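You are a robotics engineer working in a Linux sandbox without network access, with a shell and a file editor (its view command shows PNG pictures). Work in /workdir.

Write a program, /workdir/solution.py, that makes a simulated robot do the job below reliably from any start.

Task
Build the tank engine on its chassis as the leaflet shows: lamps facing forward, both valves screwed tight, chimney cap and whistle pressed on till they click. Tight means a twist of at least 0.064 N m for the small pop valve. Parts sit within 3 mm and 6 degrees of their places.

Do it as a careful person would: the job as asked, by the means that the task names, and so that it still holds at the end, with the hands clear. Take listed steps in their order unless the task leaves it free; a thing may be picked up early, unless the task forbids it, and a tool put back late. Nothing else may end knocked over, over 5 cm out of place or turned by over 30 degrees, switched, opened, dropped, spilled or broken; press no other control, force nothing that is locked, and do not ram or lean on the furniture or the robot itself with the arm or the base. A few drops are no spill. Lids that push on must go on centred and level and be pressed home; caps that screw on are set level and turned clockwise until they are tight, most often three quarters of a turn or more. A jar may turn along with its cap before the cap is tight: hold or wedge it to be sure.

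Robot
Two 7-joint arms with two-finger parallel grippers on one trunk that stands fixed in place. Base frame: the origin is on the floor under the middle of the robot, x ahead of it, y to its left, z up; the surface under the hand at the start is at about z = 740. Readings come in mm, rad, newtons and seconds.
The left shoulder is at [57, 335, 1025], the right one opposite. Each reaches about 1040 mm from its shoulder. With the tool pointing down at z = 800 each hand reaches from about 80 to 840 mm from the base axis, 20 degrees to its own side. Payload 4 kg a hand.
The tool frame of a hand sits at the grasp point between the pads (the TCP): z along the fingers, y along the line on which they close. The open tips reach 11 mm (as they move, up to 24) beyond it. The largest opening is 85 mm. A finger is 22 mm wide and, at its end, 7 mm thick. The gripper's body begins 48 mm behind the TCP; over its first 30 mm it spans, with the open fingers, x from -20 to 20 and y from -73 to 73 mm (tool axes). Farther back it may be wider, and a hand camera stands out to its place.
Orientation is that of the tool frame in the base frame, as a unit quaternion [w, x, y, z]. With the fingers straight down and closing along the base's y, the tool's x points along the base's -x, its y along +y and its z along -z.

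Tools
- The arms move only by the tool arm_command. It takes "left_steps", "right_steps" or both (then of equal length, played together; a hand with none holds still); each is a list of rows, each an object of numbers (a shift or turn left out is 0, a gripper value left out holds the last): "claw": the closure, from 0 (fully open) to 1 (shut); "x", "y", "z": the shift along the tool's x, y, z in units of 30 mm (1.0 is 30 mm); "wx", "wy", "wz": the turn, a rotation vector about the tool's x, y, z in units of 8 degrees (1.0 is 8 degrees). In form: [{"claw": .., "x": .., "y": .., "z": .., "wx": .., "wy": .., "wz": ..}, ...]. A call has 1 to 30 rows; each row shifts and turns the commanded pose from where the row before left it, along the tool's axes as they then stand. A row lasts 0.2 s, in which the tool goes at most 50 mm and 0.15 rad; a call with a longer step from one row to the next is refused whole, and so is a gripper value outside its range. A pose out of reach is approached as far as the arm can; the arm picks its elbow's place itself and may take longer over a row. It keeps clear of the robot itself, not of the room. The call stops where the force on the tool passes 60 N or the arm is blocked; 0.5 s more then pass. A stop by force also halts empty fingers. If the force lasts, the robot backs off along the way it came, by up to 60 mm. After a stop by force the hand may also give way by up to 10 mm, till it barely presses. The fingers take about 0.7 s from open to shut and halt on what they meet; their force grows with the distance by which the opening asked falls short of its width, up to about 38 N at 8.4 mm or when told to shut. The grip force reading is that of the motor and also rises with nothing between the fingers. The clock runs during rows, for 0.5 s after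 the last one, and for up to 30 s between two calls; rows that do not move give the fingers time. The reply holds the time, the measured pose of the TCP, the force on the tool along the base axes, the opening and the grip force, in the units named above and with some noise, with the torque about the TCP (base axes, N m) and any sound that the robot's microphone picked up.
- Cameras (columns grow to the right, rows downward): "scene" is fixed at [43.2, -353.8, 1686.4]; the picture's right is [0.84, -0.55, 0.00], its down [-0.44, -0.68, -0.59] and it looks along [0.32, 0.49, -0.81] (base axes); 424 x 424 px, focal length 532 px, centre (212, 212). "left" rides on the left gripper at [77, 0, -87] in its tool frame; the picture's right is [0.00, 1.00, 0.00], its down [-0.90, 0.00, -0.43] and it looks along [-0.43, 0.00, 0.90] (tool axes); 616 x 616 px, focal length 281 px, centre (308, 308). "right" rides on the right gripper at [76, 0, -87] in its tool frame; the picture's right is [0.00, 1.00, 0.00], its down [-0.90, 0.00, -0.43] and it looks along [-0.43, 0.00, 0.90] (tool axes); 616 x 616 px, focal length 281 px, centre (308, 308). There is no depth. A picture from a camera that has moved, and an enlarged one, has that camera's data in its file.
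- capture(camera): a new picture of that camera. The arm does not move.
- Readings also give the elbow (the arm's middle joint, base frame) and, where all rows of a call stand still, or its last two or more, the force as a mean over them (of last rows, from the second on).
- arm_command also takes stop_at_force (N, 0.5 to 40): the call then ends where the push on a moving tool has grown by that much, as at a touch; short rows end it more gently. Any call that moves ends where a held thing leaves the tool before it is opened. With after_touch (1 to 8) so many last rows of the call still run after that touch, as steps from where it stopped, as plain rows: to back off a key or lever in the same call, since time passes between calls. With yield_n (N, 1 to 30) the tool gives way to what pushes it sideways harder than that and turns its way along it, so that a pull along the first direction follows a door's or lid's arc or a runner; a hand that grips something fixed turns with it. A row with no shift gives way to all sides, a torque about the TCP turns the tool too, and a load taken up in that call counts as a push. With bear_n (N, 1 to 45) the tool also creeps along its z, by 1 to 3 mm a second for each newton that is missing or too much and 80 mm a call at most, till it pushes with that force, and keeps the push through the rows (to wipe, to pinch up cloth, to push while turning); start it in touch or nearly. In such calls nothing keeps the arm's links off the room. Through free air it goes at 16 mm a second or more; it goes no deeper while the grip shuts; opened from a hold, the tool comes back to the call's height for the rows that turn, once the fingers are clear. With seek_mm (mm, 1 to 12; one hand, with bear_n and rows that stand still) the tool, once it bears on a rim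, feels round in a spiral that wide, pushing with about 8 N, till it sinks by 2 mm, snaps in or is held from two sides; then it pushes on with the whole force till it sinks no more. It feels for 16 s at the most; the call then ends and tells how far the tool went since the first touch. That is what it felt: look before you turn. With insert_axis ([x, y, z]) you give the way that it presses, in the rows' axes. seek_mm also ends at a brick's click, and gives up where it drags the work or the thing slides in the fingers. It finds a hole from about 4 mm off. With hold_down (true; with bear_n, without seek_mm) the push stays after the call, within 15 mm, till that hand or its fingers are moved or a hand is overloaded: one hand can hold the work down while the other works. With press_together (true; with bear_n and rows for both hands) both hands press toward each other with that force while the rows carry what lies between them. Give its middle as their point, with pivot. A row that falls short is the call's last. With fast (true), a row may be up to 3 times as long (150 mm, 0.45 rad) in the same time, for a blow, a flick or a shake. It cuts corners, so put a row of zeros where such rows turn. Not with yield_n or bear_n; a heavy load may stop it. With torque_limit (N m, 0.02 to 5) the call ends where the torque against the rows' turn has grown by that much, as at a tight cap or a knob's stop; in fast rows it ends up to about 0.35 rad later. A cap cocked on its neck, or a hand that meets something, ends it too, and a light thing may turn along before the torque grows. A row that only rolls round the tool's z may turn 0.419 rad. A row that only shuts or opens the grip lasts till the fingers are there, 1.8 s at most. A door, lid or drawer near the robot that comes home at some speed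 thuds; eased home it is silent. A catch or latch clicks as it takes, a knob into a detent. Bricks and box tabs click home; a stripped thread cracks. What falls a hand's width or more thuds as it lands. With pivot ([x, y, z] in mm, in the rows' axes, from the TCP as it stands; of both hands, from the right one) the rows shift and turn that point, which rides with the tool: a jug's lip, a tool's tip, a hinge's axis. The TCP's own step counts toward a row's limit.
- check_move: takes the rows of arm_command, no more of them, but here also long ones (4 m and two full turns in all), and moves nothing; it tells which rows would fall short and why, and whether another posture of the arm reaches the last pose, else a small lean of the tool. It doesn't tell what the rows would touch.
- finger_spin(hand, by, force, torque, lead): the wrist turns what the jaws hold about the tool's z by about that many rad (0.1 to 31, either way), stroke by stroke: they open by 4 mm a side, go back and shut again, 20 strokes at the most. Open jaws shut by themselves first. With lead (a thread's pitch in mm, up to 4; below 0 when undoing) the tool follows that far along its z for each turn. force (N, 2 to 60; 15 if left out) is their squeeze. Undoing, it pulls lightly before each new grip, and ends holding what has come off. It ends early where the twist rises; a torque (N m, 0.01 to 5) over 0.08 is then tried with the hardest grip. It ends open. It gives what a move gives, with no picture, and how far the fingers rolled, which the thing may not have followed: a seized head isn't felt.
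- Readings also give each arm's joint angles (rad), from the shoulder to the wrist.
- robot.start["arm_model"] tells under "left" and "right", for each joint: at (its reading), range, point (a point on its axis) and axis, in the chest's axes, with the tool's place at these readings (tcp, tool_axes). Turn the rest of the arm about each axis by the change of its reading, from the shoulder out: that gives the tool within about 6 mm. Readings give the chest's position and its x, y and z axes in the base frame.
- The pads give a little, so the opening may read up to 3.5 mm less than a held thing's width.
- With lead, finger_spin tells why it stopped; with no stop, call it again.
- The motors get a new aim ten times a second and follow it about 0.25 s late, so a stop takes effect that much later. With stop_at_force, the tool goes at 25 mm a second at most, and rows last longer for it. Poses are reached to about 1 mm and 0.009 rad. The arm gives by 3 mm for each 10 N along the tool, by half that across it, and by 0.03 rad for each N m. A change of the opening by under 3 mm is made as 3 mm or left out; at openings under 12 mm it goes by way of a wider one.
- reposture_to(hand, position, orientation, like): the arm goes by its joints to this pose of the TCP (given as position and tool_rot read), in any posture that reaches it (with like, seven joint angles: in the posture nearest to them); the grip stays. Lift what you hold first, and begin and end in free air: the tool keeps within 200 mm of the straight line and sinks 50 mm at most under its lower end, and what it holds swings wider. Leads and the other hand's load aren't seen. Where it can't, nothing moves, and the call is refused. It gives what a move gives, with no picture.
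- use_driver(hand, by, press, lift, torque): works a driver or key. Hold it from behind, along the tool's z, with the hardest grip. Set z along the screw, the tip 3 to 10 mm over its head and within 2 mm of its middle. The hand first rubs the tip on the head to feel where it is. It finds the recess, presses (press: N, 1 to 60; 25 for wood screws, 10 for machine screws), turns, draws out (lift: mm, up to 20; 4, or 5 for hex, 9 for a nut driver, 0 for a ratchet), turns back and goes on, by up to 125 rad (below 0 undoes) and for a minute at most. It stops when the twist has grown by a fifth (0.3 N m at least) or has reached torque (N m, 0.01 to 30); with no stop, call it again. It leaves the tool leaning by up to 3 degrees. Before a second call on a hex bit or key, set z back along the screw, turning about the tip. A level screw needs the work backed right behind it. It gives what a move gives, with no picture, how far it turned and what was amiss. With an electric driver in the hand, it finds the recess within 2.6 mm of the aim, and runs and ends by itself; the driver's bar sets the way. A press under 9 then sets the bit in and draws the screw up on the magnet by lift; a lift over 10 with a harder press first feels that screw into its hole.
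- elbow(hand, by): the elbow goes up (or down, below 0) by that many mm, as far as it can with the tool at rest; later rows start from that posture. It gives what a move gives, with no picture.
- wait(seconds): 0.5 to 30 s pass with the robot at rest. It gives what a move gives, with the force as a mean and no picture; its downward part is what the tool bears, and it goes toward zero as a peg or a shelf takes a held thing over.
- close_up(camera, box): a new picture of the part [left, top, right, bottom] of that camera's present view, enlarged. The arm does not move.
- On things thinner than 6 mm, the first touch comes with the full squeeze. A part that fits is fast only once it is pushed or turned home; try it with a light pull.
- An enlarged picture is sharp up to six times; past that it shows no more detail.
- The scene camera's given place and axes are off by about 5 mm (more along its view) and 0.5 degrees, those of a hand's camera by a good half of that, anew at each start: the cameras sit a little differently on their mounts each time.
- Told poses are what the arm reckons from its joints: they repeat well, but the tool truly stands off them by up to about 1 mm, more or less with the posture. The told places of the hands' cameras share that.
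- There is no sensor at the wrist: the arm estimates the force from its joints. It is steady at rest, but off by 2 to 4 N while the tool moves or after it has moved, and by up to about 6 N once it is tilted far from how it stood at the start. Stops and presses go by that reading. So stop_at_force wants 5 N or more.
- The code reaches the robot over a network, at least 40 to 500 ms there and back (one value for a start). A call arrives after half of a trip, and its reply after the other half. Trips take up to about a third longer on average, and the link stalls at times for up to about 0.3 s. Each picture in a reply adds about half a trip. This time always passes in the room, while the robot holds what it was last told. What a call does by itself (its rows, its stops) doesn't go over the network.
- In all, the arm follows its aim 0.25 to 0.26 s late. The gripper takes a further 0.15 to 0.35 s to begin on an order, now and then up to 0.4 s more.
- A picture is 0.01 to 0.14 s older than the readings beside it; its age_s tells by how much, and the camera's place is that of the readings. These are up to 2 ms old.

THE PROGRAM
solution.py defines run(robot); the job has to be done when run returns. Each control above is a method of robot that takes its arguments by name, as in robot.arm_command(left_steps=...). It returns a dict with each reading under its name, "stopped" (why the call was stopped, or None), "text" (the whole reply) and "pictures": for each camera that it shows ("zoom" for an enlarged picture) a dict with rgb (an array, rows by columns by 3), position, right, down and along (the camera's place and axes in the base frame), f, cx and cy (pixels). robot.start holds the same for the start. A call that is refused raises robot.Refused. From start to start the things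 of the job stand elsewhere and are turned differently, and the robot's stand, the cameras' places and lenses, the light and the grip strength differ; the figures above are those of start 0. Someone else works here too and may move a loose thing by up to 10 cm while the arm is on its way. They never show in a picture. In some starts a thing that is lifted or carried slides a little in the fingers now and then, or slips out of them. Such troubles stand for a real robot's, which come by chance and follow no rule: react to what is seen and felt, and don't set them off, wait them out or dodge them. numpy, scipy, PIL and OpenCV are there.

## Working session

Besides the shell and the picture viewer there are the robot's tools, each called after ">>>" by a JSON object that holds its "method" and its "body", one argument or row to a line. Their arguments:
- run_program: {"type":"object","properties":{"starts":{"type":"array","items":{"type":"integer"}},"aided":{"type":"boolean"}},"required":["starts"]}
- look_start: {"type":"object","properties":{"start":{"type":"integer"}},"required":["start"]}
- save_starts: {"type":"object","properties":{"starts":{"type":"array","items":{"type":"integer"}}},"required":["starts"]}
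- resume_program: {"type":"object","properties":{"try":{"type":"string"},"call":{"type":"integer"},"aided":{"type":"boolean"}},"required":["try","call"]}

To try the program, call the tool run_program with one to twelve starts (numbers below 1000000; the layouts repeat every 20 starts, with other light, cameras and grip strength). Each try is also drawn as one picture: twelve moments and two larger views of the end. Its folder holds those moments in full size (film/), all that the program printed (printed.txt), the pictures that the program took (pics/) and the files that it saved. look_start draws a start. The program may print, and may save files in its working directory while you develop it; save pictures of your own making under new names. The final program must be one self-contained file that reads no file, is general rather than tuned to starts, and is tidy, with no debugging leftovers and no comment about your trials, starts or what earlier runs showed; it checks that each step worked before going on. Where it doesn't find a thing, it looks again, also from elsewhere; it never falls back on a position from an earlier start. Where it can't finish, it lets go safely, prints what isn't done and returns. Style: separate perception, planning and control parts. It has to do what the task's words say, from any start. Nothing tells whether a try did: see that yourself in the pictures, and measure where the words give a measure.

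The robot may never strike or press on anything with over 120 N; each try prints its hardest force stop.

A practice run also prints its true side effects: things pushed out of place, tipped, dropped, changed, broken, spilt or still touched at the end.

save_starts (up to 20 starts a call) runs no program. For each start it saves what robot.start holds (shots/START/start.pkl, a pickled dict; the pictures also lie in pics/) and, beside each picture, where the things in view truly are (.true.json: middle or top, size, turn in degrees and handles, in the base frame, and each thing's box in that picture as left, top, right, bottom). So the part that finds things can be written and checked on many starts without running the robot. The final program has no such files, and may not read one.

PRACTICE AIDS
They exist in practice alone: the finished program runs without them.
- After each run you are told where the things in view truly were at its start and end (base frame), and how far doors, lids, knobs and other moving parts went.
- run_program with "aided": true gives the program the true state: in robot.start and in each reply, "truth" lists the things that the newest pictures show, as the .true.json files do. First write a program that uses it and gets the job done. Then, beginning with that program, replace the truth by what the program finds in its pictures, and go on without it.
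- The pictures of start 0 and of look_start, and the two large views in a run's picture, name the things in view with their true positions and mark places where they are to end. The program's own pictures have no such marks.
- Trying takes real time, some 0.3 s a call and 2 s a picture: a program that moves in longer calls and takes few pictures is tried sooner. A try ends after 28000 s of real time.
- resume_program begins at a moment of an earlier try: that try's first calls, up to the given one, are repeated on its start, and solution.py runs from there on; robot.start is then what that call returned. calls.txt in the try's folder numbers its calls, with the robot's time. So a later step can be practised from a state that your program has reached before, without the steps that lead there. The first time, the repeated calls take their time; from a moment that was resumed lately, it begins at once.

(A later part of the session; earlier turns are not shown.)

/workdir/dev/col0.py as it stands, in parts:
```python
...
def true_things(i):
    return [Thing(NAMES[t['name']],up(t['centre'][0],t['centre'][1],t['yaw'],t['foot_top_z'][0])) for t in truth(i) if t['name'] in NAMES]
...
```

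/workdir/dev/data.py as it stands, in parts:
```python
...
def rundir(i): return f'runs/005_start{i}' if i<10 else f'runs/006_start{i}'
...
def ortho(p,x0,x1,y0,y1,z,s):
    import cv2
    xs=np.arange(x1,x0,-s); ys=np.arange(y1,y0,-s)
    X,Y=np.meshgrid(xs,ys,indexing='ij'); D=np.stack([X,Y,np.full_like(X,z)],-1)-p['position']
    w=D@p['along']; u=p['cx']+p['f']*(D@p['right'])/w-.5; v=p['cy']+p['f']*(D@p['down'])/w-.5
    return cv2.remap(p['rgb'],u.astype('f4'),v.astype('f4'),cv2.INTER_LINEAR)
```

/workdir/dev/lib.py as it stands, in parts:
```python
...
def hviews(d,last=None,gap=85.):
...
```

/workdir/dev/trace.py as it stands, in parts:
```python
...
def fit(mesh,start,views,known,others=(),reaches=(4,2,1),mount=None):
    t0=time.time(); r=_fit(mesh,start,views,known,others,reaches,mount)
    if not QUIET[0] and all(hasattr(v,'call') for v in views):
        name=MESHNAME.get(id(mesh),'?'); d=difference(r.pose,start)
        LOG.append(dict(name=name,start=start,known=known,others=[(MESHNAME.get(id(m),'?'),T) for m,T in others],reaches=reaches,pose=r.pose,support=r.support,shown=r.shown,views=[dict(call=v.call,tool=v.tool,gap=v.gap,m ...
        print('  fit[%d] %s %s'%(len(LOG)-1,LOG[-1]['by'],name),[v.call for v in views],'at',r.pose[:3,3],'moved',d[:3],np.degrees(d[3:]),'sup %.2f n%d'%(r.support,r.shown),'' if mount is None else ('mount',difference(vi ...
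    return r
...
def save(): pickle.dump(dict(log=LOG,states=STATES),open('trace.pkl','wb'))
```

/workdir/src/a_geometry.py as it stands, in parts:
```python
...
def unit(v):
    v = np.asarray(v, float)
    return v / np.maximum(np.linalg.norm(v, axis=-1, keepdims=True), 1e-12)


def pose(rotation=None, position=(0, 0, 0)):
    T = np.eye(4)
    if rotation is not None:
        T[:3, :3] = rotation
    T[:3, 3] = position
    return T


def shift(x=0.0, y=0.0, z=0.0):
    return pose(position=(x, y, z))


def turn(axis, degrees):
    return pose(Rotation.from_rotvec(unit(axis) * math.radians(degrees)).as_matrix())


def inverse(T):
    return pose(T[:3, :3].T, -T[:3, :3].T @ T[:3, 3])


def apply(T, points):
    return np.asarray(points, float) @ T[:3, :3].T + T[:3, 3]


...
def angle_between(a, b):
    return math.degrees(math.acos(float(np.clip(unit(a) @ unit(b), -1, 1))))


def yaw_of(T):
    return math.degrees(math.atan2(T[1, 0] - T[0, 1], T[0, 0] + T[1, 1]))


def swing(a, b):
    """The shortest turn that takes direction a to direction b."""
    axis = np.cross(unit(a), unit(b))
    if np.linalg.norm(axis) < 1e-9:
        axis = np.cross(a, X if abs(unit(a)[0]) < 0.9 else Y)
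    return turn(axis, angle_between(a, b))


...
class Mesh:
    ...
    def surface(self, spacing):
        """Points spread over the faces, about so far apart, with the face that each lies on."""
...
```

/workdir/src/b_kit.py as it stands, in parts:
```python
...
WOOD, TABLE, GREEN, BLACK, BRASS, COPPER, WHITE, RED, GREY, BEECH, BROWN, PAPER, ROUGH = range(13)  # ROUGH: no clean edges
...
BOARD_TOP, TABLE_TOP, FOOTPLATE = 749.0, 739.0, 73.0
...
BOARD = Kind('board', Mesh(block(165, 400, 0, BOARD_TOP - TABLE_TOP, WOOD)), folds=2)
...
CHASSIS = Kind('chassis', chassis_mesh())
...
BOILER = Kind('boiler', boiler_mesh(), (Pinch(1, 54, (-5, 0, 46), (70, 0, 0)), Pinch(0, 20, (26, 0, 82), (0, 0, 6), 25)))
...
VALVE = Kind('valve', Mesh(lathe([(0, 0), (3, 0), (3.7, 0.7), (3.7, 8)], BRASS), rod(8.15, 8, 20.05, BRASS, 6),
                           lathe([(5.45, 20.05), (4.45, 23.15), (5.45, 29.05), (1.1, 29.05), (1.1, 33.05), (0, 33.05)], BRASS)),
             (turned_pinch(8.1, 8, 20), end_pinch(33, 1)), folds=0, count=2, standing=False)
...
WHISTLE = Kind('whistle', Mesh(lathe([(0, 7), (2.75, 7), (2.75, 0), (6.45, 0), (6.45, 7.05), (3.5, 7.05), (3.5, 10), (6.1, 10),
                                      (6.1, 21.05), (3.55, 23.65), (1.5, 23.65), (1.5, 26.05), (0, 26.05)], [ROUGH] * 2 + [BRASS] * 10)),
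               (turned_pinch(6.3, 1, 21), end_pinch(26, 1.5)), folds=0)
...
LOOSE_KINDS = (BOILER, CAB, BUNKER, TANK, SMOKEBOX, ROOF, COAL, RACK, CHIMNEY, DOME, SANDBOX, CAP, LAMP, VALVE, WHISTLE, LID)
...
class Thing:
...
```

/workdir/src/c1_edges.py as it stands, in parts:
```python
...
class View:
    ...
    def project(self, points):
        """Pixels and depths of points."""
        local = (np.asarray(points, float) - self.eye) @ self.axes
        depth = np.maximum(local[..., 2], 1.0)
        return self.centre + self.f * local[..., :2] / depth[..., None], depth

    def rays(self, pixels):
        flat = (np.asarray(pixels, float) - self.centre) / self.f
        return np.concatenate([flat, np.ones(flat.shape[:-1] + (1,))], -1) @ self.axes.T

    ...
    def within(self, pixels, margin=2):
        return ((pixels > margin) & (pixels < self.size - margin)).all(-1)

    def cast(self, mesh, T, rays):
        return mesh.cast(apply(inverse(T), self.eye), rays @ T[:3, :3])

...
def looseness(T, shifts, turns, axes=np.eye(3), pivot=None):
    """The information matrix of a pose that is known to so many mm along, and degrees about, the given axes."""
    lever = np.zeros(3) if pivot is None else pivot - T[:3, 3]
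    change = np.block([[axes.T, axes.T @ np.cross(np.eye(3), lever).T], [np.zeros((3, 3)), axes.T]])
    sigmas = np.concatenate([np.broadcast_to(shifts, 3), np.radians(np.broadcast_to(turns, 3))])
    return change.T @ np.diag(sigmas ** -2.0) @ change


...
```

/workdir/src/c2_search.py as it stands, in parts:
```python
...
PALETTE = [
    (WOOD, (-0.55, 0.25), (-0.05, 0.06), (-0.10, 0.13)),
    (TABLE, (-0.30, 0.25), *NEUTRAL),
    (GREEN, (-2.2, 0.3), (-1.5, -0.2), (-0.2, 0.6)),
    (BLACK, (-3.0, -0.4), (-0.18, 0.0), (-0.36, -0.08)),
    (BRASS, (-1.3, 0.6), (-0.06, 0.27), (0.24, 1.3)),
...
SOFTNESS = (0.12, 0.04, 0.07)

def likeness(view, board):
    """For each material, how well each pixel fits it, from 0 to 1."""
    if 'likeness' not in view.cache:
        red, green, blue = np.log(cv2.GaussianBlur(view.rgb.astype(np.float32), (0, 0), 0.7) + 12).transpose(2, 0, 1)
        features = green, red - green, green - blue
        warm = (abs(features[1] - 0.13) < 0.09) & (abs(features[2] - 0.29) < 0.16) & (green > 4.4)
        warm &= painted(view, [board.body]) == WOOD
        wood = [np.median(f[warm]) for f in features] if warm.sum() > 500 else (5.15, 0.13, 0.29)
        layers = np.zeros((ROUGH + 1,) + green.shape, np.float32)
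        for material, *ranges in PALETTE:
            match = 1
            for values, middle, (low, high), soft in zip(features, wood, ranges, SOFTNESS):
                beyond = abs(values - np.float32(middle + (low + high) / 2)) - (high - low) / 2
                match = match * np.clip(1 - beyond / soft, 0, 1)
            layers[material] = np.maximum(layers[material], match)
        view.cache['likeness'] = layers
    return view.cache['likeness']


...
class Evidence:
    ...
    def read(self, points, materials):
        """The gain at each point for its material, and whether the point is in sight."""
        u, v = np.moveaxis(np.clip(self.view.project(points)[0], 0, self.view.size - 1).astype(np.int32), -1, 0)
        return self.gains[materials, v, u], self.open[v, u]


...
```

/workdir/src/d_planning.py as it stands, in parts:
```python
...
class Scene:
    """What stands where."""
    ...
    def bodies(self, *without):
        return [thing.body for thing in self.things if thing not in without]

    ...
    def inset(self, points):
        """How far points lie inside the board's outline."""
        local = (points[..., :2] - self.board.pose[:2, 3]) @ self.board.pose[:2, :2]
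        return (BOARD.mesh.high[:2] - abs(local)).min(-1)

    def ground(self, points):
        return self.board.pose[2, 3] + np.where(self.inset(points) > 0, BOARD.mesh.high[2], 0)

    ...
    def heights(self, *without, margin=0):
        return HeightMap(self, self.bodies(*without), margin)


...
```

```bash
cd /workdir; sed -n '/== left side/,$p' runs/010_start0/printed.txt | cut -c1-260
```

```text
== left side tank  call 28
   #30 arm_ l n11  t60 [318.1 500.6 845.8] F [ 0.1 -1.3 -0.1] gap 34.0 0.0  
  fit[2] take side tank [8] at [318.88 499.78 748.63] moved [ 0.88 -0.22 -0.37] [ 0.3   0.01 -0.11] sup 0.74 n637 
   #32 arm_ l n1  t61 [319.7 499.7 845.8] F [-0.3 -0.6 -0.2] gap 34.0 0.0  
   #33 arm_ l n12 {'stop_at_force': 8.0} t65 [319.  499.6 799.8] F [ 0.  -0.4  1. ] gap 34.0 0.1  
   #34 arm_ l n1  t66 [319.  499.6 799.7] F [-0.3 -0.5  0.6] gap 26.0 35.6  
   #36 arm_ l n12  t70 [425.1 233.5 910.1] F [ 1.6 -0.4 -2. ] gap 26.0 34.5  
  fit[3] aligned side tank [9] at [425.46 234.22 858.64] moved [ 0.18  0.47 -0.3 ] [ 0.22  0.39 -0.22] sup 0.67 n524 
  fit[4] aligned chassis [9] at [383.3  236.56 748.89] moved [ 0.47  0.53 -0.09] [ 0.01 -0.03  0.03] sup 0.69 n228 
   #38 arm_ l n3  t72 [425.1 235.8 882.6] F [-0.2 -0.7 -1.9] gap 26.0 35.2  
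   #39 arm_ l n1  t74 [423.9 234.2 883.8] F [-0.8 -0.4 -0.7] gap 26.0 35.5  
   #40 arm_ l n1  t74 [425.5 234.9 883.2] F [ 0.7 -2.   0.9] gap 26.0 35.4  
   #41 arm_ l n1  t76 [424.4 234.1 883.1] F [-1.1 -1.8 -1.3] gap 26.0 34.5  
   #42 arm_ l n1  t77 [424.6 234.3 883.2] F [-1.2 -1.7 -1.3] gap 26.0 35.4  
   #43 arm_ l n8 {'stop_at_force': 8.0} t80 [424.8 234.4 872.9] F [ 0.8 -2.5  1.6] gap 26.0 35.3 stopped in row 8 (left hand): TOUCH 
  PUT left side tank True [ 0.1 -0.2 -0.5]
   #44 arm_ l n1  t81 [424.8 234.4 872.9] F [ 1.6 -1.8 -0.2] gap 34.5 0.1  
   #45 arm_ l n3  t82 [424.4 234.4 917.8] F [-0.4 -2.1 -1.4] gap 34.5 0.0  
  fit[5] verify side tank [10] at [425.07 234.78 821.87] moved [ 0.25  0.43 -0.1 ] [0.1  0.34 0.19] sup 0.72 n592 
== right side tank  call 46
   #48 arm_ l n8  t87 [378.8 501.7 849.4] F [ 0.2 -0.2  0.6] gap 34.5 0.2  
  fit[6] take side tank [11] at [379.11 499.9  748.69] moved [ 1.11 -0.1  -0.31] [ 0.25 -0.01 -0.09] sup 0.69 n636 
   #50 arm_ l n1  t88 [379.7 501.1 849.7] F [ 0.1 -1.1  0. ] gap 34.5 0.0  
   #51 arm_ l n12 {'stop_at_force': 8.0} t92 [379.5 501.8 804.8] F [ 0.9 -0.3  1.3] gap 34.5 0.0  
   #52 arm_ l n1  t93 [379.4 501.1 804.9] F [-0.5 -0.2  0.1] gap 34.5 0.1  
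   #53 arm_ l n1  t94 [379.2 501.3 805. ] F [-1.1  0.8  0.3] gap 26.0 35.0  
   #55 arm_ l n12  t98 [344.8 267.5 906.7] F [ 1.  -0.6 -0.2] gap 16.3 0.0 stopped in row 11 (left hand): the held thing left the tool 
the left arm did not arrive (stopped in row 11 (left hand): the held thing left the tool; the commanded pose is now the measured one)
   #57 arm_ l n10  t102 [347.1 523.7 850.2] F [ 0.2 -0.2 -0.7] gap 34.5 0.0  
  fit[7] take side tank [12] at [348.12 520.98 749.04] moved [ 0.62 -1.02  0.04] [-0.01 -0.01  0.72] sup 0.04 n634 
   #59 arm_ l n1  t103 [348.3 522.  850.4] F [0.5 0.5 1.1] gap 34.5 0.0  
   #60 arm_ l n12 {'stop_at_force': 8.0} t107 [348.2 522.7 804.9] F [ 0.3 -0.9  0.7] gap 34.5 0.2  
   #61 arm_ l n1  t108 [348.1 522.6 804.9] F [ 0.4 -1.1  0.7] gap 16.3 0.1  
Traceback (most recent call last):
  File "solution.py", line 1426, in run
    try: b.fill(seat)
         ~~~~~~^^^^^^
  File "solution.py", line 1357, in fill
    self.put(arm, seat, move)
    ~~~~~~~~^^^^^^^^^^^^^^^^^
  File "solution.py", line 1327, in put
    self.travel(arm, self.above(arm, move.leave.tool, None, seat.depth + HOVER))
    ~~~~~~~~~~~^^^^^^^^^^^^^^^^^^^^^^^^^^^^^^^^^^^^^^^^^^^^^^^^^^^^^^^^^^^^^^^^^
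  File "solution.py", line 1255, in travel
    self.go(arm, goal, gap)
    ~~~~~~~^^^^^^^^^^^^^^^^
  File "solution.py", line 1261, in go
    return arm.move(up, across, down, gap=gap)
           ~~~~~~~~^^^^^^^^^^^^^^^^^^^^^^^^^^^
  File "solution.py", line 1185, in move
    raise Setback(f'the {self.side} arm did not arrive ({stopped or "it fell short"})')
<run_path>.Setback: the left arm did not arrive (stopped in row 11 (left hand): the held thing left the tool; the commanded pose is now the measured one)

During handling of the above exception, another exception occurred:

Traceback (most recent call last):
  File "solution.py", line 1428, in run
    print(e); b.scene.loose(TANK)[0].pose=shift(347.5,522,749)@turn(Z,-90); b.fill(seat)
                                                                            ~~~~~~^^^^^^
  File "solution.py", line 1356, in fill
    self.take(arm, thing, move)
    ~~~~~~~~~^^^^^^^^^^^^^^^^^^
  File "solution.py", line 1308, in take
    raise Setback(f'the fingers did not close on the {kind.name}')
<run_path>.Setback: the fingers did not close on the side tank
```

```bash
cd /workdir
python - <<'EOF'
s=open('/workdir/src/c2_search.py').read()
head=s[:s.index('def likeness')]
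body='''def likeness(rgb, wood_at):
    """For each material, how well each pixel fits it, from 0 to 1. Colours count against the wood seen in a mask."""
    red, green, blue = np.log(rgb.astype(np.float32) + 12).transpose(2, 0, 1)
    features = green, red - green, green - blue
    warm = wood_at & (abs(features[1] - 0.13) < 0.09) & (abs(features[2] - 0.29) < 0.16) & (green > 4.4)
    wood = [np.median(f[warm]) for f in features] if warm.sum() > 300 else (5.15, 0.13, 0.29)
    layers = np.zeros((ROUGH + 1,) + green.shape, np.float32)
    for material, *ranges in PALETTE:
        match = 1
        for values, middle, (low, high), soft in zip(features, wood, ranges, SOFTNESS):
            beyond = abs(values - np.float32(middle + (low + high) / 2)) - (high - low) / 2
            match = match * np.clip(1 - beyond / soft, 0, 1)
        layers[material] = np.maximum(layers[material], match)
    return layers


class Evidence:
    """The colours of a view, at half its size, beside what the things known so far would show there."""

    def __init__(self, view, things):
        self.view, self.size = view, view.size // 2
        self.rays = view.rays(np.moveaxis(np.indices(self.size[::-1])[::-1], 0, -1).reshape(-1, 2) * 2 + 1.0)
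        self.depth = (TABLE_TOP - view.eye[2]) / np.minimum(self.rays[:, 2], -1e-3)
        self.shown = np.full(len(self.rays), TABLE)
        self.open = np.ones(len(self.rays), bool)
        for mesh, T in view.blockers:
            self.open &= view.cast(mesh, T, self.rays)[1] < 0
        self.layers = self.explained = None
        self.add(*things)
        wood_at = (self.shown == WOOD) if things else self.open
        self.layers = likeness(cv2.resize(view.rgb, tuple(self.size), interpolation=cv2.INTER_AREA), wood_at.reshape(self.size[::-1]))
        self.layers = self.layers.reshape(ROUGH + 1, -1)

    def add(self, *things):
        for mesh, T in (thing.body for thing in things):
            reach, face = self.view.cast(mesh, T, self.rays)
            nearer = reach < self.depth
            self.depth[nearer], self.shown[nearer], self.explained = reach[nearer], mesh.colours[face[nearer]], None

    def gains(self, points, materials):
        """How much better its material fits each point's pixel than what is known to be there; and whether it is in sight."""
        if self.explained is None:
            self.explained = np.zeros(len(self.rays), np.float32)
            for material in np.unique(self.shown):
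                near = cv2.dilate((self.shown == material).astype(np.uint8).reshape(self.size[::-1]), np.ones((3, 3), np.uint8))
                self.explained = np.maximum(self.explained, self.layers[material] * near.ravel())
        pixels, depths = self.view.project(points)
        cells = np.clip(pixels / 2, 0, self.size - 1).astype(np.int32)
        index = cells[..., 1] * self.size[0] + cells[..., 0]
        seen = self.view.within(pixels, 0) & self.open[index] & (depths < self.depth[index] + 4)
        return (self.layers[materials, index] - self.explained[index]) * seen, seen


Template = namedtuple('Template', 'points normals materials area')


@lru_cache(maxsize=None)
def template(kind):
    """Points on a part, about its middle, in random order and as often as they are seen from all round."""
    mesh, random, hits = kind.mesh, np.random.default_rng(0), []
    for way in unit(random.normal(size=(60, 3))):
        eye = mesh.middle + 20 * mesh.radius * way
        aims = random.uniform(-1, 1, (150, 2)) @ swing(Z, way)[:3, :2].T * mesh.radius + mesh.middle
        reach, face = mesh.cast(eye, aims - eye)
        hits.append(np.column_stack([eye + (aims - eye)[face >= 0] * reach[face >= 0, None] - mesh.middle, face[face >= 0]]))
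    hits = random.permutation(np.concatenate(hits))
    faces = hits[:, 3].astype(int)
    return Template(hits[:, :3], mesh.normals[faces], mesh.colours[faces], 16 * mesh.radius ** 2 * len(hits) / 9000)


def colour_scores(kind, turns, middles, evidence, count):
    """For parts in many poses: the area (mm2) in a view that their colours explain anew, and that as a share of it all."""
    points, normals, materials, area = template(kind)
    total, weight, views = np.zeros((3, len(turns)))
    for item in evidence:
        pixels, depths = item.view.project(middles)
        near = np.flatnonzero(item.view.within(pixels, -0.5 * kind.mesh.radius * item.view.f / depths[:, None]))
        if len(near):
            toward = np.einsum('ni,nij->nj', unit(item.view.eye - middles[near]), turns[near])
            facing = np.maximum(toward @ normals[:count].T, 0)
            gains, seen = item.gains(middles[near, None] + points[:count] @ turns[near].transpose(0, 2, 1), materials[:count])
            total[near] += (gains * facing).sum(1)
            weight[near] += (seen * facing).sum(1)
            views[near] += (seen * facing).sum(1) / np.maximum(facing.sum(1), 1e-6)
    return total / np.maximum(views, 1) * area / min(count, len(points)), total / np.maximum(weight, 0.1 * count)


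@lru_cache(maxsize=None)
def rests(kind):
    """The turns in which a part can lie on a level surface. The one in which it is laid out comes first."""
    sides = [turn(axis, 90) @ turn(Z, 30 * (kind is VALVE)) for axis in {0: [Y], 1: [Y, -Y, X, -X], 2: [Y, X]}[kind.folds]]
    ends = [np.eye(4), turn(X, 180)] * kind.standing
    return np.array(sides + ends if kind is WHISTLE else ends + sides)[:, :3, :3]


def apart(kind, turns, middles, other_turn, other_middle):
    """Roughly how far the ends of parts in these poses are from those of another."""
    sideways = [np.linalg.norm(turns[..., 0] - sign * other_turn[:, 0], axis=-1) for sign in (1, -1)]
    spun = {0: 0, 1: sideways[0], 2: np.minimum(*sideways)}[kind.folds]
    swung = np.linalg.norm(turns[..., 2] - other_turn[:, 2], axis=-1)
    return np.linalg.norm(middles - other_middle, axis=-1) + 0.7 * kind.mesh.radius * np.maximum(swung, spun)


def colour_candidates(kind, evidence, scene, zone, tumbled, count):
    """The poses in a zone (x0, y0, x1, y1) that the colours speak most for, by rounds of random trials near the best."""
    random, radius, terrain = np.random.default_rng(len(evidence)), kind.mesh.radius, scene.terrain()
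    feet = np.concatenate([template(kind).points[:40], kind.mesh.corners[::len(kind.mesh.corners) // 24 + 1] - kind.mesh.middle])

    def random_turns(n):
        lying = rests(kind)[random.integers(len(rests(kind)) if tumbled else 1, size=n)]
        turns = Rotation.from_rotvec(random.uniform(0, 2 * np.pi, (n, 1)) * Z).as_matrix() @ lying
        return np.where(random.random((n, 1, 1)) < 0.4 * tumbled, Rotation.random(n, random).as_matrix(), turns)

    n = int(np.clip((zone[2] - zone[0]) * (zone[3] - zone[1]) / (6 if tumbled else 18), 3000, 30000))
    turns, middles = random_turns(n), np.column_stack([random.uniform(zone[:2], zone[2:], (n, 2)), np.full(n, np.inf)])
    for stage, (spread, parents) in enumerate([(0.5, 70), (0.35, 50), (0.2, 35), (0.12, 25), (0.07, 20), (0.04, 16), (0, count)]):
        spots = middles[:, None] * [1, 1, 0] + np.nan_to_num(feet @ turns.transpose(0, 2, 1)) if stage else None
        middles[:, 2] = 0
    return []
'''
open('/tmp/unused.txt','w').write(body)
EOF
echo
```

```text
(no output)
```

```bash
cd /workdir && python - <<'EOF'
s=open('/workdir/src/c2_search.py').read()
head=s[:s.index('def likeness')]
body=open('/tmp/unused.txt').read()
body=body[:body.index('def colour_candidates')]
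body+='''def colour_candidates(kind, evidence, scene, zone, tumbled, count):
    """The poses in a zone (x0, y0, x1, y1) that the colours speak most for, by rounds of random trials near the best.

    A part that has tumbled may lie in any way and on top of other things.
    """
    random, mesh = np.random.default_rng(len(evidence)), kind.mesh
    feet = np.concatenate([template(kind).points[:30], mesh.corners[::len(mesh.corners) // 30 + 1] - mesh.middle])
    terrain = scene.heights().at if tumbled else scene.ground

    def random_turns(n):
        lying = rests(kind)[random.integers(len(rests(kind)) if tumbled else 1, size=n)]
        level = Rotation.from_rotvec(random.uniform(0, 2 * np.pi, (n, 1)) * Z).as_matrix() @ lying
        return np.where(random.random((n, 1, 1)) < 0.4 * tumbled, Rotation.random(n, random).as_matrix(), level)

    n = int(np.clip((zone[2] - zone[0]) * (zone[3] - zone[1]) / (4 if tumbled else 25), 3000, 24000))
    turns = random_turns(n)
    middles = np.column_stack([random.uniform(zone[:2], zone[2:], (n, 2)), random.choice([0.0, 2000.0], n)])
    for spread, keep in [(0.5, 60), (0.35, 45), (0.22, 32), (0.13, 24), (0.08, 18), (0.04, 14), (0, count)]:
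        reach = feet @ turns.transpose(0, 2, 1)
        low, high = ((level(reach + middles[:, None]) - reach[..., 2]).max(1) for level in (scene.ground, terrain))
        middles[:, 2] = np.clip(middles[:, 2], low, np.maximum(low, high))
        scores = colour_scores(kind, turns, middles, evidence, 30 if len(turns) == n else 100 if spread > 0.15 else 220)[0]
        scores *= np.where((turns[:, 2] @ rests(kind)[:, 2].T).max(1) > 0.999, 1.0, 0.96)
        best = []
        while len(best) < keep and scores.max() > 0.03 * template(kind).area:
            best.append(scores.argmax())
            scores[apart(kind, turns, middles, turns[best[-1]], middles[best[-1]]) < 0.55 * mesh.radius] = 0
        if not spread or not best:
            return [pose(turns[i], middles[i] - turns[i] @ mesh.middle) for i in best]
        parents = np.repeat(best, 50)
        noise = random.normal(size=(len(parents), 6)) * spread * random.random((len(parents), 1))
        noise[:, 3:5] *= random.random((len(parents), 1)) < 0.35
        noise[:, 5] += np.pi / 2 * random.integers(4, size=len(parents)) * (random.random(len(parents)) < 0.15)
        noise[::50] = 0
        middles = middles[parents] + noise[:, :3] * min(mesh.radius, 60)
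        turns = Rotation.from_rotvec(noise[:, 3:] * [1.5, 1.5, 1]).as_matrix() @ turns[parents]
        fresh = (random.random(len(parents)) < spread) & (np.arange(len(parents)) % 50 > 0)
        turns[fresh] = random_turns(len(parents))[fresh]


def levelled(kind, T, scene, tolerance):
    """The pose of a part that lies flat on the board or on the table within so many degrees of T, or None."""
    ups = rests(kind)[:, 2]
    up = ups[np.argmax(ups @ T[2, :3])]
    if kind.folds == 0 and abs(up[2]) < 0.5:
        up = unit(T[2, :3] * [1, 1, 0])
        if kind is VALVE:
            up = apply(turn(Z, 30 + 60 * round((math.degrees(math.atan2(up[1], up[0])) - 30) / 60)), X)
    middle = apply(T, kind.mesh.middle)
    result = shift(*middle) @ swing(T[:3, :3] @ up, Z) @ shift(*-middle) @ T
    corners = apply(result, kind.mesh.corners)
    rise = scene.ground(middle) - (result[2, 3] if up[2] > 0.9 else corners[:, 2].min())
    flat = abs(T[2, :3] @ up) > math.cos(math.radians(tolerance)) or kind is VALVE and abs(T[2, 2]) < math.sin(math.radians(tolerance))
    return shift(z=rise) @ result if flat and abs(rise) < 0.3 * tolerance else None


def with_symmetry(kind, T, known):
    """Adds that a round part's turn about its own axis is of no concern."""
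    return known + looseness(T, 1e3, (1e3, 1e3, 0.1), T[:3, :3]) if kind.folds == 0 and kind is not VALVE else known


def lying_loose(kind, T, slack, level):
    """How well a part's pose is known if it may be so many mm off, and if it lies level on the ground or not."""
    rise, tilt = (0.4, 0.3) if level else (0.6 * slack, 2 * slack)
    return with_symmetry(kind, T, looseness(T, (slack, slack, rise), (tilt, tilt, 3 * slack), pivot=apply(T, kind.mesh.middle)))


Sighting = namedtuple('Sighting', 'thing support gain merit')


def sighted(kind, T, evidence, scene):
    """A candidate, fitted to the edges and judged by them and by its colours."""
    middle, radius = apply(T, kind.mesh.middle), kind.mesh.radius
    near = sorted(evidence, key=lambda item: np.linalg.norm(item.view.project(middle)[0] - item.view.size / 2))[:4]
    views = [item.view for item in near if item.view.within(item.view.project(middle)[0], -radius)]
    others = [(mesh, U) for mesh, U in scene.bodies() if np.linalg.norm(apply(U, mesh.middle) - middle) < mesh.radius + radius + 50]
    reaches = (9, 5, 3, 1.8) if radius > 40 else (4, 2.5, 1.5)
    flat, found = levelled(kind, T, scene, 16), []
    if flat is not None:
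        found.append(fit(kind.mesh, flat, views, lying_loose(kind, flat, reaches[0], True), others, reaches))
    if flat is None or found[0].support < 0.55 and scene.inset(middle) < radius:
        free = fit(kind.mesh, T, views, lying_loose(kind, T, reaches[0], False), others, reaches[:1] + reaches)
        found.append(free._replace(support=0.93 * free.support))
    best = max(found, key=lambda result: result.support)
    gain = float(colour_scores(kind, best.pose[None, :3, :3], apply(best.pose, kind.mesh.middle)[None], near, 1000)[1][0])
    support = best.support * min(1, best.shown / 60)
    return Sighting(Thing(kind, best.pose), support, gain, support + 0.5 * gain)


def overlap(first, second):
    """Whether two things would take up the same room."""
    small, large = sorted((first, second), key=lambda thing: thing.kind.mesh.radius)
    mesh = small.kind.mesh
    inner = apply(inverse(large.pose) @ small.pose, mesh.middle + 0.7 * template(small.kind).points[:200])
    return ((inner > large.kind.mesh.low) & (inner < large.kind.mesh.high)).all(1).mean() > 0.25
'''
open('/workdir/src/c2_search.py','w').write(head+body)
s=open('/workdir/src/d_planning.py').read()
s=s.replace('''    def ground(self, points):
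''','''    def ground(self, points):
''')
open('/workdir/src/d_planning.py','w').write(s)
EOF
cat > dev/det1.py <<'EOF'
exec(open('dev/col0.py').read().split("if __name__")[0])
def prep(i):
    th=true_things(i); ch=[t for t in th if t.kind is CHASSIS][0]; bo=[t for t in th if t.kind is BOILER][0]
    views=[v for v in hviews(rundir(i)) if v.zoom and v.f<600]
    s=Scene(); s.chassis=ch; s.things=[ch]
    s.board=Thing(BOARD,up(*(ch.pose[:2,3]+[18,-37]),0,739))
    for hand in ('left','right'):
        vs=[v for v in views if v.hand==hand]; mount=np.eye(4)
        fit(CHASSIS.mesh,ch.pose,vs,looseness(ch.pose,(.5,.5,.3),(.1,.1,.3)),[t.body for t in th if t is not ch],(8,5,3,2,1.5),mount=mount)
    s.board.pose=fit(BOARD.mesh,s.board.pose,views,looseness(s.board.pose,(25,25,.3),(.05,.05,1)),[t.body for t in th],(40,25,14,8,4,2)).pose
    return s,views,th
if __name__=='__main__':
  for i in map(int,sys.argv[1:]):
    t0=time.time(); s,views,th=prep(i); print('start',i,'board',s.board.pose[:3,3],len(views),'%.1f'%(time.time()-t0))
    ev=[Evidence(v,[s.board,s.chassis]) for v in views]; print('ev %.1f'%(time.time()-t0))
    c=s.board.pose[:2,3]; zone=np.r_[c-[205,440],c+[215,440]]
    for kind in LOOSE_KINDS:
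        t0=time.time(); cs=colour_candidates(kind,ev,s,zone,False,5+2*kind.count); t1=time.time()
        ss=sorted((sighted(kind,T,ev,s) for T in cs),key=lambda x:-x.merit); got=[]
        for x in ss:
            if len(got)<kind.count and not any(overlap(x.thing,g.thing) for g in got): got.append(x)
        line=''
        for x in ss[:5]:
            err=[np.linalg.norm(t.pose[:3,3]-x.thing.pose[:3,3]) for t in th if t.kind is kind]
            line+=' %s(%d,%d y%d t%d s%.2f g%.2f%s)'%('*' if any(x is g for g in got) else '',*x.thing.middle[:2],yaw_of(x.thing.pose) if x.thing.pose[2,2]>.5 else math.degrees(math.atan2(x.thing.pose[1,2],x.thing.pose[0,2])),angle_between(x.thing.pose[:3,2],Z),x.support,x.gain,' e%.0f'%min(err) if err else '')
        print('%-11s %.1f %.1f'%(kind.name,t1-t0,time.time()-t1),line)
        for g in got:
            s.things.append(g.thing)
            for e in ev: e.add(g.thing)
EOF
python dev/det1.py 0
```

```text
start 0 board [399.7  200.98 738.36] 6 1.2
ev 2.2
boiler      1.6 1.4  *(505,205 y-90 t0 s0.46 g0.76 e1) (505,202 y89 t7 s0.30 g0.72 e8) (502,235 y86 t14 s0.18 g0.38 e27) (521,348 y77 t0 s0.13 g0.43 e143) (504,253 y-99 t11 s0.13 g0.41 e41)
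cab         1.4 0.8  *(521,378 y0 t0 s0.52 g0.54 e1) (539,531 y7 t16 s0.14 g0.66 e162) (523,385 y1 t25 s0.16 g0.53 e14) (527,364 y93 t60 s0.14 g0.50 e59) (543,372 y5 t27 s0.20 g0.28 e37)
bunker      1.0 0.4  *(520,525 y0 t0 s0.57 g0.86 e1) (520,525 y179 t0 s0.55 g0.88 e1) (528,525 y0 t58 s0.54 g0.85 e14) (523,530 y2 t90 s0.34 g0.75 e36) (525,527 y-7 t78 s0.21 g0.85 e23)
side tank   1.1 0.5  *(377,500 y-90 t0 s0.68 g0.80 e1) (379,500 y89 t4 s0.64 g0.79 e3) (377,500 y89 t0 s0.63 g0.75 e1) *(317,500 y-89 t1 s0.62 g0.69 e2) (317,500 y89 t1 s0.57 g0.70 e2)
smokebox    1.3 0.4  *(474,-196 y-48 t61 s0.17 g0.87 e294) (478,-202 y-40 t64 s0.14 g0.93 e301) (500,-217 y2 t80 s0.15 g0.85 e340) (483,-195 y-47 t33 s0.11 g0.88 e311) (482,-197 y-18 t53 s0.11 g0.89 e303)
roof        1.2 0.4  *(489,-232 y-88 t21 s0.15 g0.56) (487,-217 y75 t9 s0.13 g0.52) (487,-218 y-103 t8 s0.12 g0.52) (211,51 y-78 t24 s0.14 g0.37) (488,-208 y72 t18 s0.11 g0.41)
coal        1.3 0.4  *(442,512 y179 t0 s0.68 g0.92 e1) (438,513 y179 t32 s0.39 g0.92 e4) (444,505 y-1 t28 s0.45 g0.74 e17) (440,505 y-12 t47 s0.23 g0.81 e19) (248,56 y82 t22 s0.17 g0.61 e496)
rack        0.8 0.4  *(583,-266 y6 t25 s0.53 g0.84) (559,-269 y1 t31 s0.34 g0.80) (467,-264 y-4 t26 s0.27 g0.82) (474,-273 y-6 t21 s0.20 g0.83) (551,-260 y-170 t47 s0.20 g0.81)
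chimney     1.1 0.3  *(251,72 y173 t110 s0.17 g0.94 e99) (275,65 y-11 t121 s0.15 g0.97 e103) (257,70 y8 t145 s0.14 g0.98 e113) (250,70 y-5 t90 s0.14 g0.98 e123) (251,69 y30 t144 s0.11 g0.98 e113)
dome cover  1.0 0.3  *(540,-33 y100 t0 s0.60 g0.83 e3) (541,-33 y98 t0 s0.60 g0.83 e4) (541,-33 y23 t1 s0.60 g0.83 e4) (541,-33 y172 t1 s0.60 g0.81 e4) (533,-33 y-58 t24 s0.42 g0.82 e8)
sandbox     1.1 0.3  *(450,-77 y2 t1 s0.74 g0.75 e5) (451,-77 y-177 t0 s0.52 g0.71 e3) *(426,-3 y168 t0 s0.52 g0.65 e2) (427,-3 y168 t1 s0.51 g0.64 e3) (452,-77 y179 t36 s0.51 g0.57 e8)
chimney cap 0.8 0.1  *(581,-111 y170 t0 s0.58 g0.77) (580,-111 y-73 t48 s0.48 g0.88) (580,-110 y-108 t44 s0.43 g0.88) (579,-111 y66 t42 s0.43 g0.87) (579,-110 y-30 t29 s0.39 g0.83)
lamp        0.9 0.2  *(248,155 y-98 t58 s0.42 g0.75 e35) *(247,207 y89 t89 s0.36 g0.85 e55) (251,212 y-93 t100 s0.35 g0.87 e81) (249,204 y178 t81 s0.30 g0.84 e60) (251,209 y87 t75 s0.27 g0.85 e57)
valve       1.9 0.6  *(489,-59 y158 t90 s0.42 g0.84) *(489,24 y76 t89 s0.40 g0.83) (488,25 y82 t66 s0.36 g0.80) (489,25 y74 t79 s0.35 g0.82) (487,22 y-108 t113 s0.35 g0.78)
whistle     1.3 0.2  *(251,-38 y-78 t89 s0.67 g0.80) (251,-39 y-78 t85 s0.52 g0.78) (251,-35 y176 t47 s0.38 g0.75) (251,-39 y-93 t131 s0.39 g0.74) (251,-35 y109 t113 s0.32 g0.71)
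filler lid  1.1 0.2  *(261,438 y92 t18 s0.57 g0.88 e2) *(280,507 y119 t0 s0.55 g0.80 e1) (260,438 y-16 t0 s0.52 g0.84 e1) (262,437 y-78 t61 s0.41 g0.85 e8) (260,438 y-36 t36 s0.43 g0.81 e3)
```

```bash
cd /workdir && python - <<'EOF'
s=open('/workdir/src/c2_search.py').read()
a=s.index('def colour_scores'); b=s.index('@lru_cache(maxsize=None)\ndef rests')
s=s[:a]+'''def colour_scores(kind, turns, middles, evidence, count):
    """For parts in many poses: the area (mm2) in a view that their colours explain anew, and that as a share of it all.

    The same colours just outside a part's outline count against it.
    """
    points, normals, materials, area = template(kind)
    points, normals, materials = points[:count], normals[:count], materials[:count]
    total, weight, views = np.zeros((3, len(turns)))
    for item in evidence:
        pixels, depths = item.view.project(middles)
        near = np.flatnonzero(item.view.within(pixels, -0.5 * kind.mesh.radius * item.view.f / depths[:, None]))
        toward = np.einsum('ni,nij->nj', unit(item.view.eye - middles[near]), turns[near]) @ normals.T
        facing, grazing = np.maximum(toward, 0), np.maximum(1 - abs(toward), 0) ** 2
        (inside, seen), (outside, _) = (item.gains(middles[near, None] + spots @ turns[near].transpose(0, 2, 1), materials)
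                                        for spots in (points, points + normals * (4 + 0.08 * kind.mesh.radius)))
        halo = (np.maximum(outside, 0) * grazing).sum(1) / np.maximum(grazing.sum(1), 1e-6)
        total[near] += ((inside - 0.7 * halo[:, None] * seen) * facing).sum(1)
        weight[near] += (seen * facing).sum(1)
        views[near] += (seen * facing).sum(1) / np.maximum(facing.sum(1), 1e-6)
    return total / np.maximum(views, 1) * area / len(points), total / np.maximum(weight, 0.1 * len(points))


'''+s[b:]
s=s.replace('''        scores *= np.where((turns[:, 2] @ rests(kind)[:, 2].T).max(1) > 0.999, 1.0, 0.96)
        best = []
        while len(best) < keep and scores.max() > 0.03 * template(kind).area:
            best.append(scores.argmax())
            scores[apart(kind, turns, middles, turns[best[-1]], middles[best[-1]]) < 0.55 * mesh.radius] = 0
''','''        if not tumbled:
            tilt = np.degrees(np.arccos(np.clip(turns[:, 2] @ rests(kind)[0, 2], -1, 1)))
            scores[tilt > np.where(abs(scene.inset(middles)) < mesh.radius, min(35, 700 / mesh.radius), 0.1)] = 0
        best = []
        while len(best) < keep and scores.max() > 0.02 * template(kind).area:
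            best.append(scores.argmax())
            scores[apart(kind, turns, middles, turns[best[-1]], middles[best[-1]]) < 0.55 * mesh.radius] = 0
            scores[np.linalg.norm(middles - middles[best[-1]], axis=1) < mesh.radius] *= 0.93 if tumbled else 0.75
''')
open('/workdir/src/c2_search.py','w').write(s)
EOF
sed -i 's/zone=np.r_\[c-\[205,440\],c+\[215,440\]\]/zone=np.r_[c-[200,430],c+[205,430]]/' dev/det1.py; python dev/det1.py 0
```

```text
start 0 board [399.7  200.98 738.36] 6 1.6
ev 3.0
boiler      1.4 1.2  *(510,271 y82 t11 s0.13 g0.30 e65) (506,255 y-98 t9 s0.13 g0.28 e48) (540,343 y62 t0 s0.12 g0.11 e143)
cab         1.5 1.6  *(521,378 y0 t0 s0.55 g0.26 e1) (539,531 y8 t16 s0.15 g0.49 e162) (356,494 y179 t0 s0.16 g0.45 e202) (523,178 y-10 t4 s0.12 g0.27 e203) (542,541 y27 t4 s0.08 g0.29 e161)
bunker      1.4 1.1  *(520,525 y0 t0 s0.57 g0.64 e1) (523,532 y-7 t15 s0.27 g0.60 e6) (508,175 y-3 t11 s0.22 g0.49 e353) (530,530 y23 t16 s0.13 g0.32 e6) (501,173 y36 t15 s0.10 g0.10 e348)
side tank   1.5 1.0  *(377,500 y-90 t0 s0.68 g0.76 e1) (377,500 y89 t0 s0.63 g0.71 e1) *(317,500 y-89 t1 s0.60 g0.69 e2) (317,500 y89 t1 s0.57 g0.70 e2) (377,454 y90 t0 s0.42 g0.17 e45)
smokebox    1.7 1.1  *(268,67 y83 t0 s0.57 g0.56 e2) (266,64 y174 t1 s0.32 g0.62 e2) (465,-179 y-133 t5 s0.17 g0.53 e315) (474,-185 y-45 t0 s0.15 g0.53 e321) (521,-227 y-37 t0 s0.16 g0.40 e383)
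roof        1.8 0.9  *(491,-204 y46 t9 s0.60 g0.53) (491,-204 y-133 t9 s0.49 g0.59) (500,-265 y-12 t10 s0.12 g0.48) (489,-274 y157 t5 s0.10 g0.50) (554,-255 y-120 t0 s0.13 g0.39)
coal        1.5 0.7  *(182,43 y176 t28 s0.72 g0.93 e535) (181,-71 y0 t19 s0.73 g0.86 e640) (442,512 y179 t0 s0.68 g0.71 e1) (181,11 y0 t17 s0.63 g0.77 e566) (182,-46 y-2 t14 s0.64 g0.72 e615)
rack        1.4 0.7  *(510,46 y90 t0 s0.53 g0.76) (541,-270 y0 t20 s0.43 g0.75) (492,-270 y-177 t19 s0.44 g0.66) (472,-269 y-2 t29 s0.39 g0.76) (538,-270 y5 t29 s0.30 g0.76)
chimney     1.8 0.5  *(318,-13 y130 t0 s0.44 g0.56 e2) (436,473 y134 t0 s0.23 g0.57 e500) (446,547 y1 t0 s0.21 g0.52 e574) (465,-231 y-125 t5 s0.14 g0.46 e263) (480,-245 y21 t9 s0.16 g0.30 e287)
dome cover  1.5 0.4  *(540,-33 y60 t0 s0.60 g0.73 e3) (541,-33 y93 t1 s0.58 g0.75 e4) (318,520 y-165 t0 s0.25 g0.28 e594) (547,-35 y108 t2 s0.19 g0.39 e9) (318,534 y99 t0 s0.23 g0.25 e607)
sandbox     2.7 0.6  *(451,-77 y1 t0 s0.52 g0.65 e3) *(427,-3 y168 t0 s0.52 g0.61 e2) (491,278 y1 t0 s0.44 g0.28 e288) (427,-3 y47 t0 s0.30 g0.43 e2) (494,286 y36 t0 s0.35 g0.32 e296)
chimney cap 1.1 0.2  *(581,-111 y102 t0 s0.58 g0.70) (516,173 y-81 t0 s0.23 g0.11) (529,171 y57 t0 s0.16 g0.03) (328,87 y8 t0 s0.18 g-0.25)
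lamp        1.9 0.4  *(249,208 y94 t34 s0.45 g0.54 e61) *(251,244 y-90 t0 s0.34 g0.58 e101) (249,245 y-179 t6 s0.39 g0.48 e100) (249,154 y178 t0 s0.30 g0.52 e27) (250,214 y-179 t10 s0.30 g0.40 e68)
valve       2.4 0.5  *(489,-59 y158 t90 s0.42 g0.77) *(489,24 y76 t89 s0.40 g0.70) (489,21 y-103 t90 s0.33 g0.58) (494,-59 y-22 t90 s0.31 g0.60) (249,-34 y-70 t90 s0.25 g0.32)
whistle     2.2 0.2  *(251,-38 y-78 t89 s0.67 g0.71) (250,-33 y103 t89 s0.37 g0.53) (261,440 y-138 t90 s0.22 g0.23) (261,438 y175 t90 s0.20 g0.24) (330,526 y89 t89 s0.18 g0.25)
filler lid  2.2 0.2  *(280,507 y-49 t0 s0.55 g0.83 e1) *(261,438 y155 t0 s0.52 g0.85 e1) (323,527 y135 t0 s0.22 g0.47 e47) (250,227 y-172 t0 s0.32 g0.21 e210) (323,520 y-2 t0 s0.16 g0.47 e45)
```

```bash
cd /workdir && python - <<'EOF'
s=open('/workdir/src/c2_search.py').read()
s=s.replace("Template = namedtuple('Template', 'points normals materials area')","Template = namedtuple('Template', 'points normals materials outer area')")
s=s.replace('''"""Points on a part, about its middle, in random order and as often as they are seen from all round."""''','''"""Points on a part, about its middle, in random order. They favour what is seen from all round, and rare materials."""''')
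s=s.replace('''    hits = random.permutation(np.concatenate(hits))
    faces = hits[:, 3].astype(int)
    return Template(hits[:, :3], mesh.normals[faces], mesh.colours[faces], 16 * mesh.radius ** 2 * len(hits) / 9000)
''','''    hits = np.concatenate(hits)
    materials = mesh.colours[hits[:, 3].astype(int)]
    odds = np.bincount(materials)[materials] ** -0.4
    chosen = hits[random.choice(len(hits), 600, replace=False, p=odds / odds.sum())]
    points, faces = chosen[:, :3], chosen[:, 3].astype(int)
    normals = mesh.normals[faces]
    outer = (points * normals).sum(1) > (normals @ (mesh.corners - mesh.middle).T).max(1) - 3.5
    return Template(points, normals, mesh.colours[faces], outer, 16 * mesh.radius ** 2 * len(hits) / (60 * 300))
''').replace("(150, 2)","(300, 2)")
s=s.replace('''    points, normals, materials, area = template(kind)
    points, normals, materials = points[:count], normals[:count], materials[:count]
''','''    points, normals, materials, outer = (values[:count] for values in template(kind)[:4])
''').replace("np.maximum(1 - abs(toward), 0) ** 2","(1 - abs(toward)) ** 2 * outer").replace("* area / len(points)","* template(kind).area / len(points)")
open('/workdir/src/c2_search.py','w').write(s)
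EOF
sed -i 's/zone=np.r_\[c-\[200,430\],c+\[205,430\]\]/zone=np.r_[c-[185,425],c+[195,425]]/' dev/det1.py
python - <<'EOF'
exec(open('/workdir/dev/det1.py').read().split("if __name__=='__main__':\n  for i")[0])
ims=[]
for i in (0,1,5,12):
    s,views,th=prep(i); print(i,s.board.pose[:3,3],yaw_of(s.board.pose))
    c=s.board.pose[:2,3]
    v=max(views,key=lambda v:-np.linalg.norm(v.project(np.r_[c+[-140,0],749])[0]-[308,250]))
    p=dict(position=v.eye,right=v.axes[:,0],down=v.axes[:,1],along=v.axes[:,2],f=v.f,cx=v.centre[0],cy=v.centre[1],rgb=v.rgb)
    ims.append(ortho(p,c[0]-200,c[0]-100,c[1]-150,c[1]+100,749,.5))
Image.fromarray(np.vstack([np.hstack(ims[:2]),np.hstack(ims[2:])])).save('view/a.png')
EOF
```

```text
0 [399.7  200.98 738.36] -0.08784983164189618
1 [499.97 155.18 738.02] -0.025773919917746198
5 [531.36 147.24 738.92] -4.203551839186652
12 [529.35 195.52 739.06] -4.064801811854258
```

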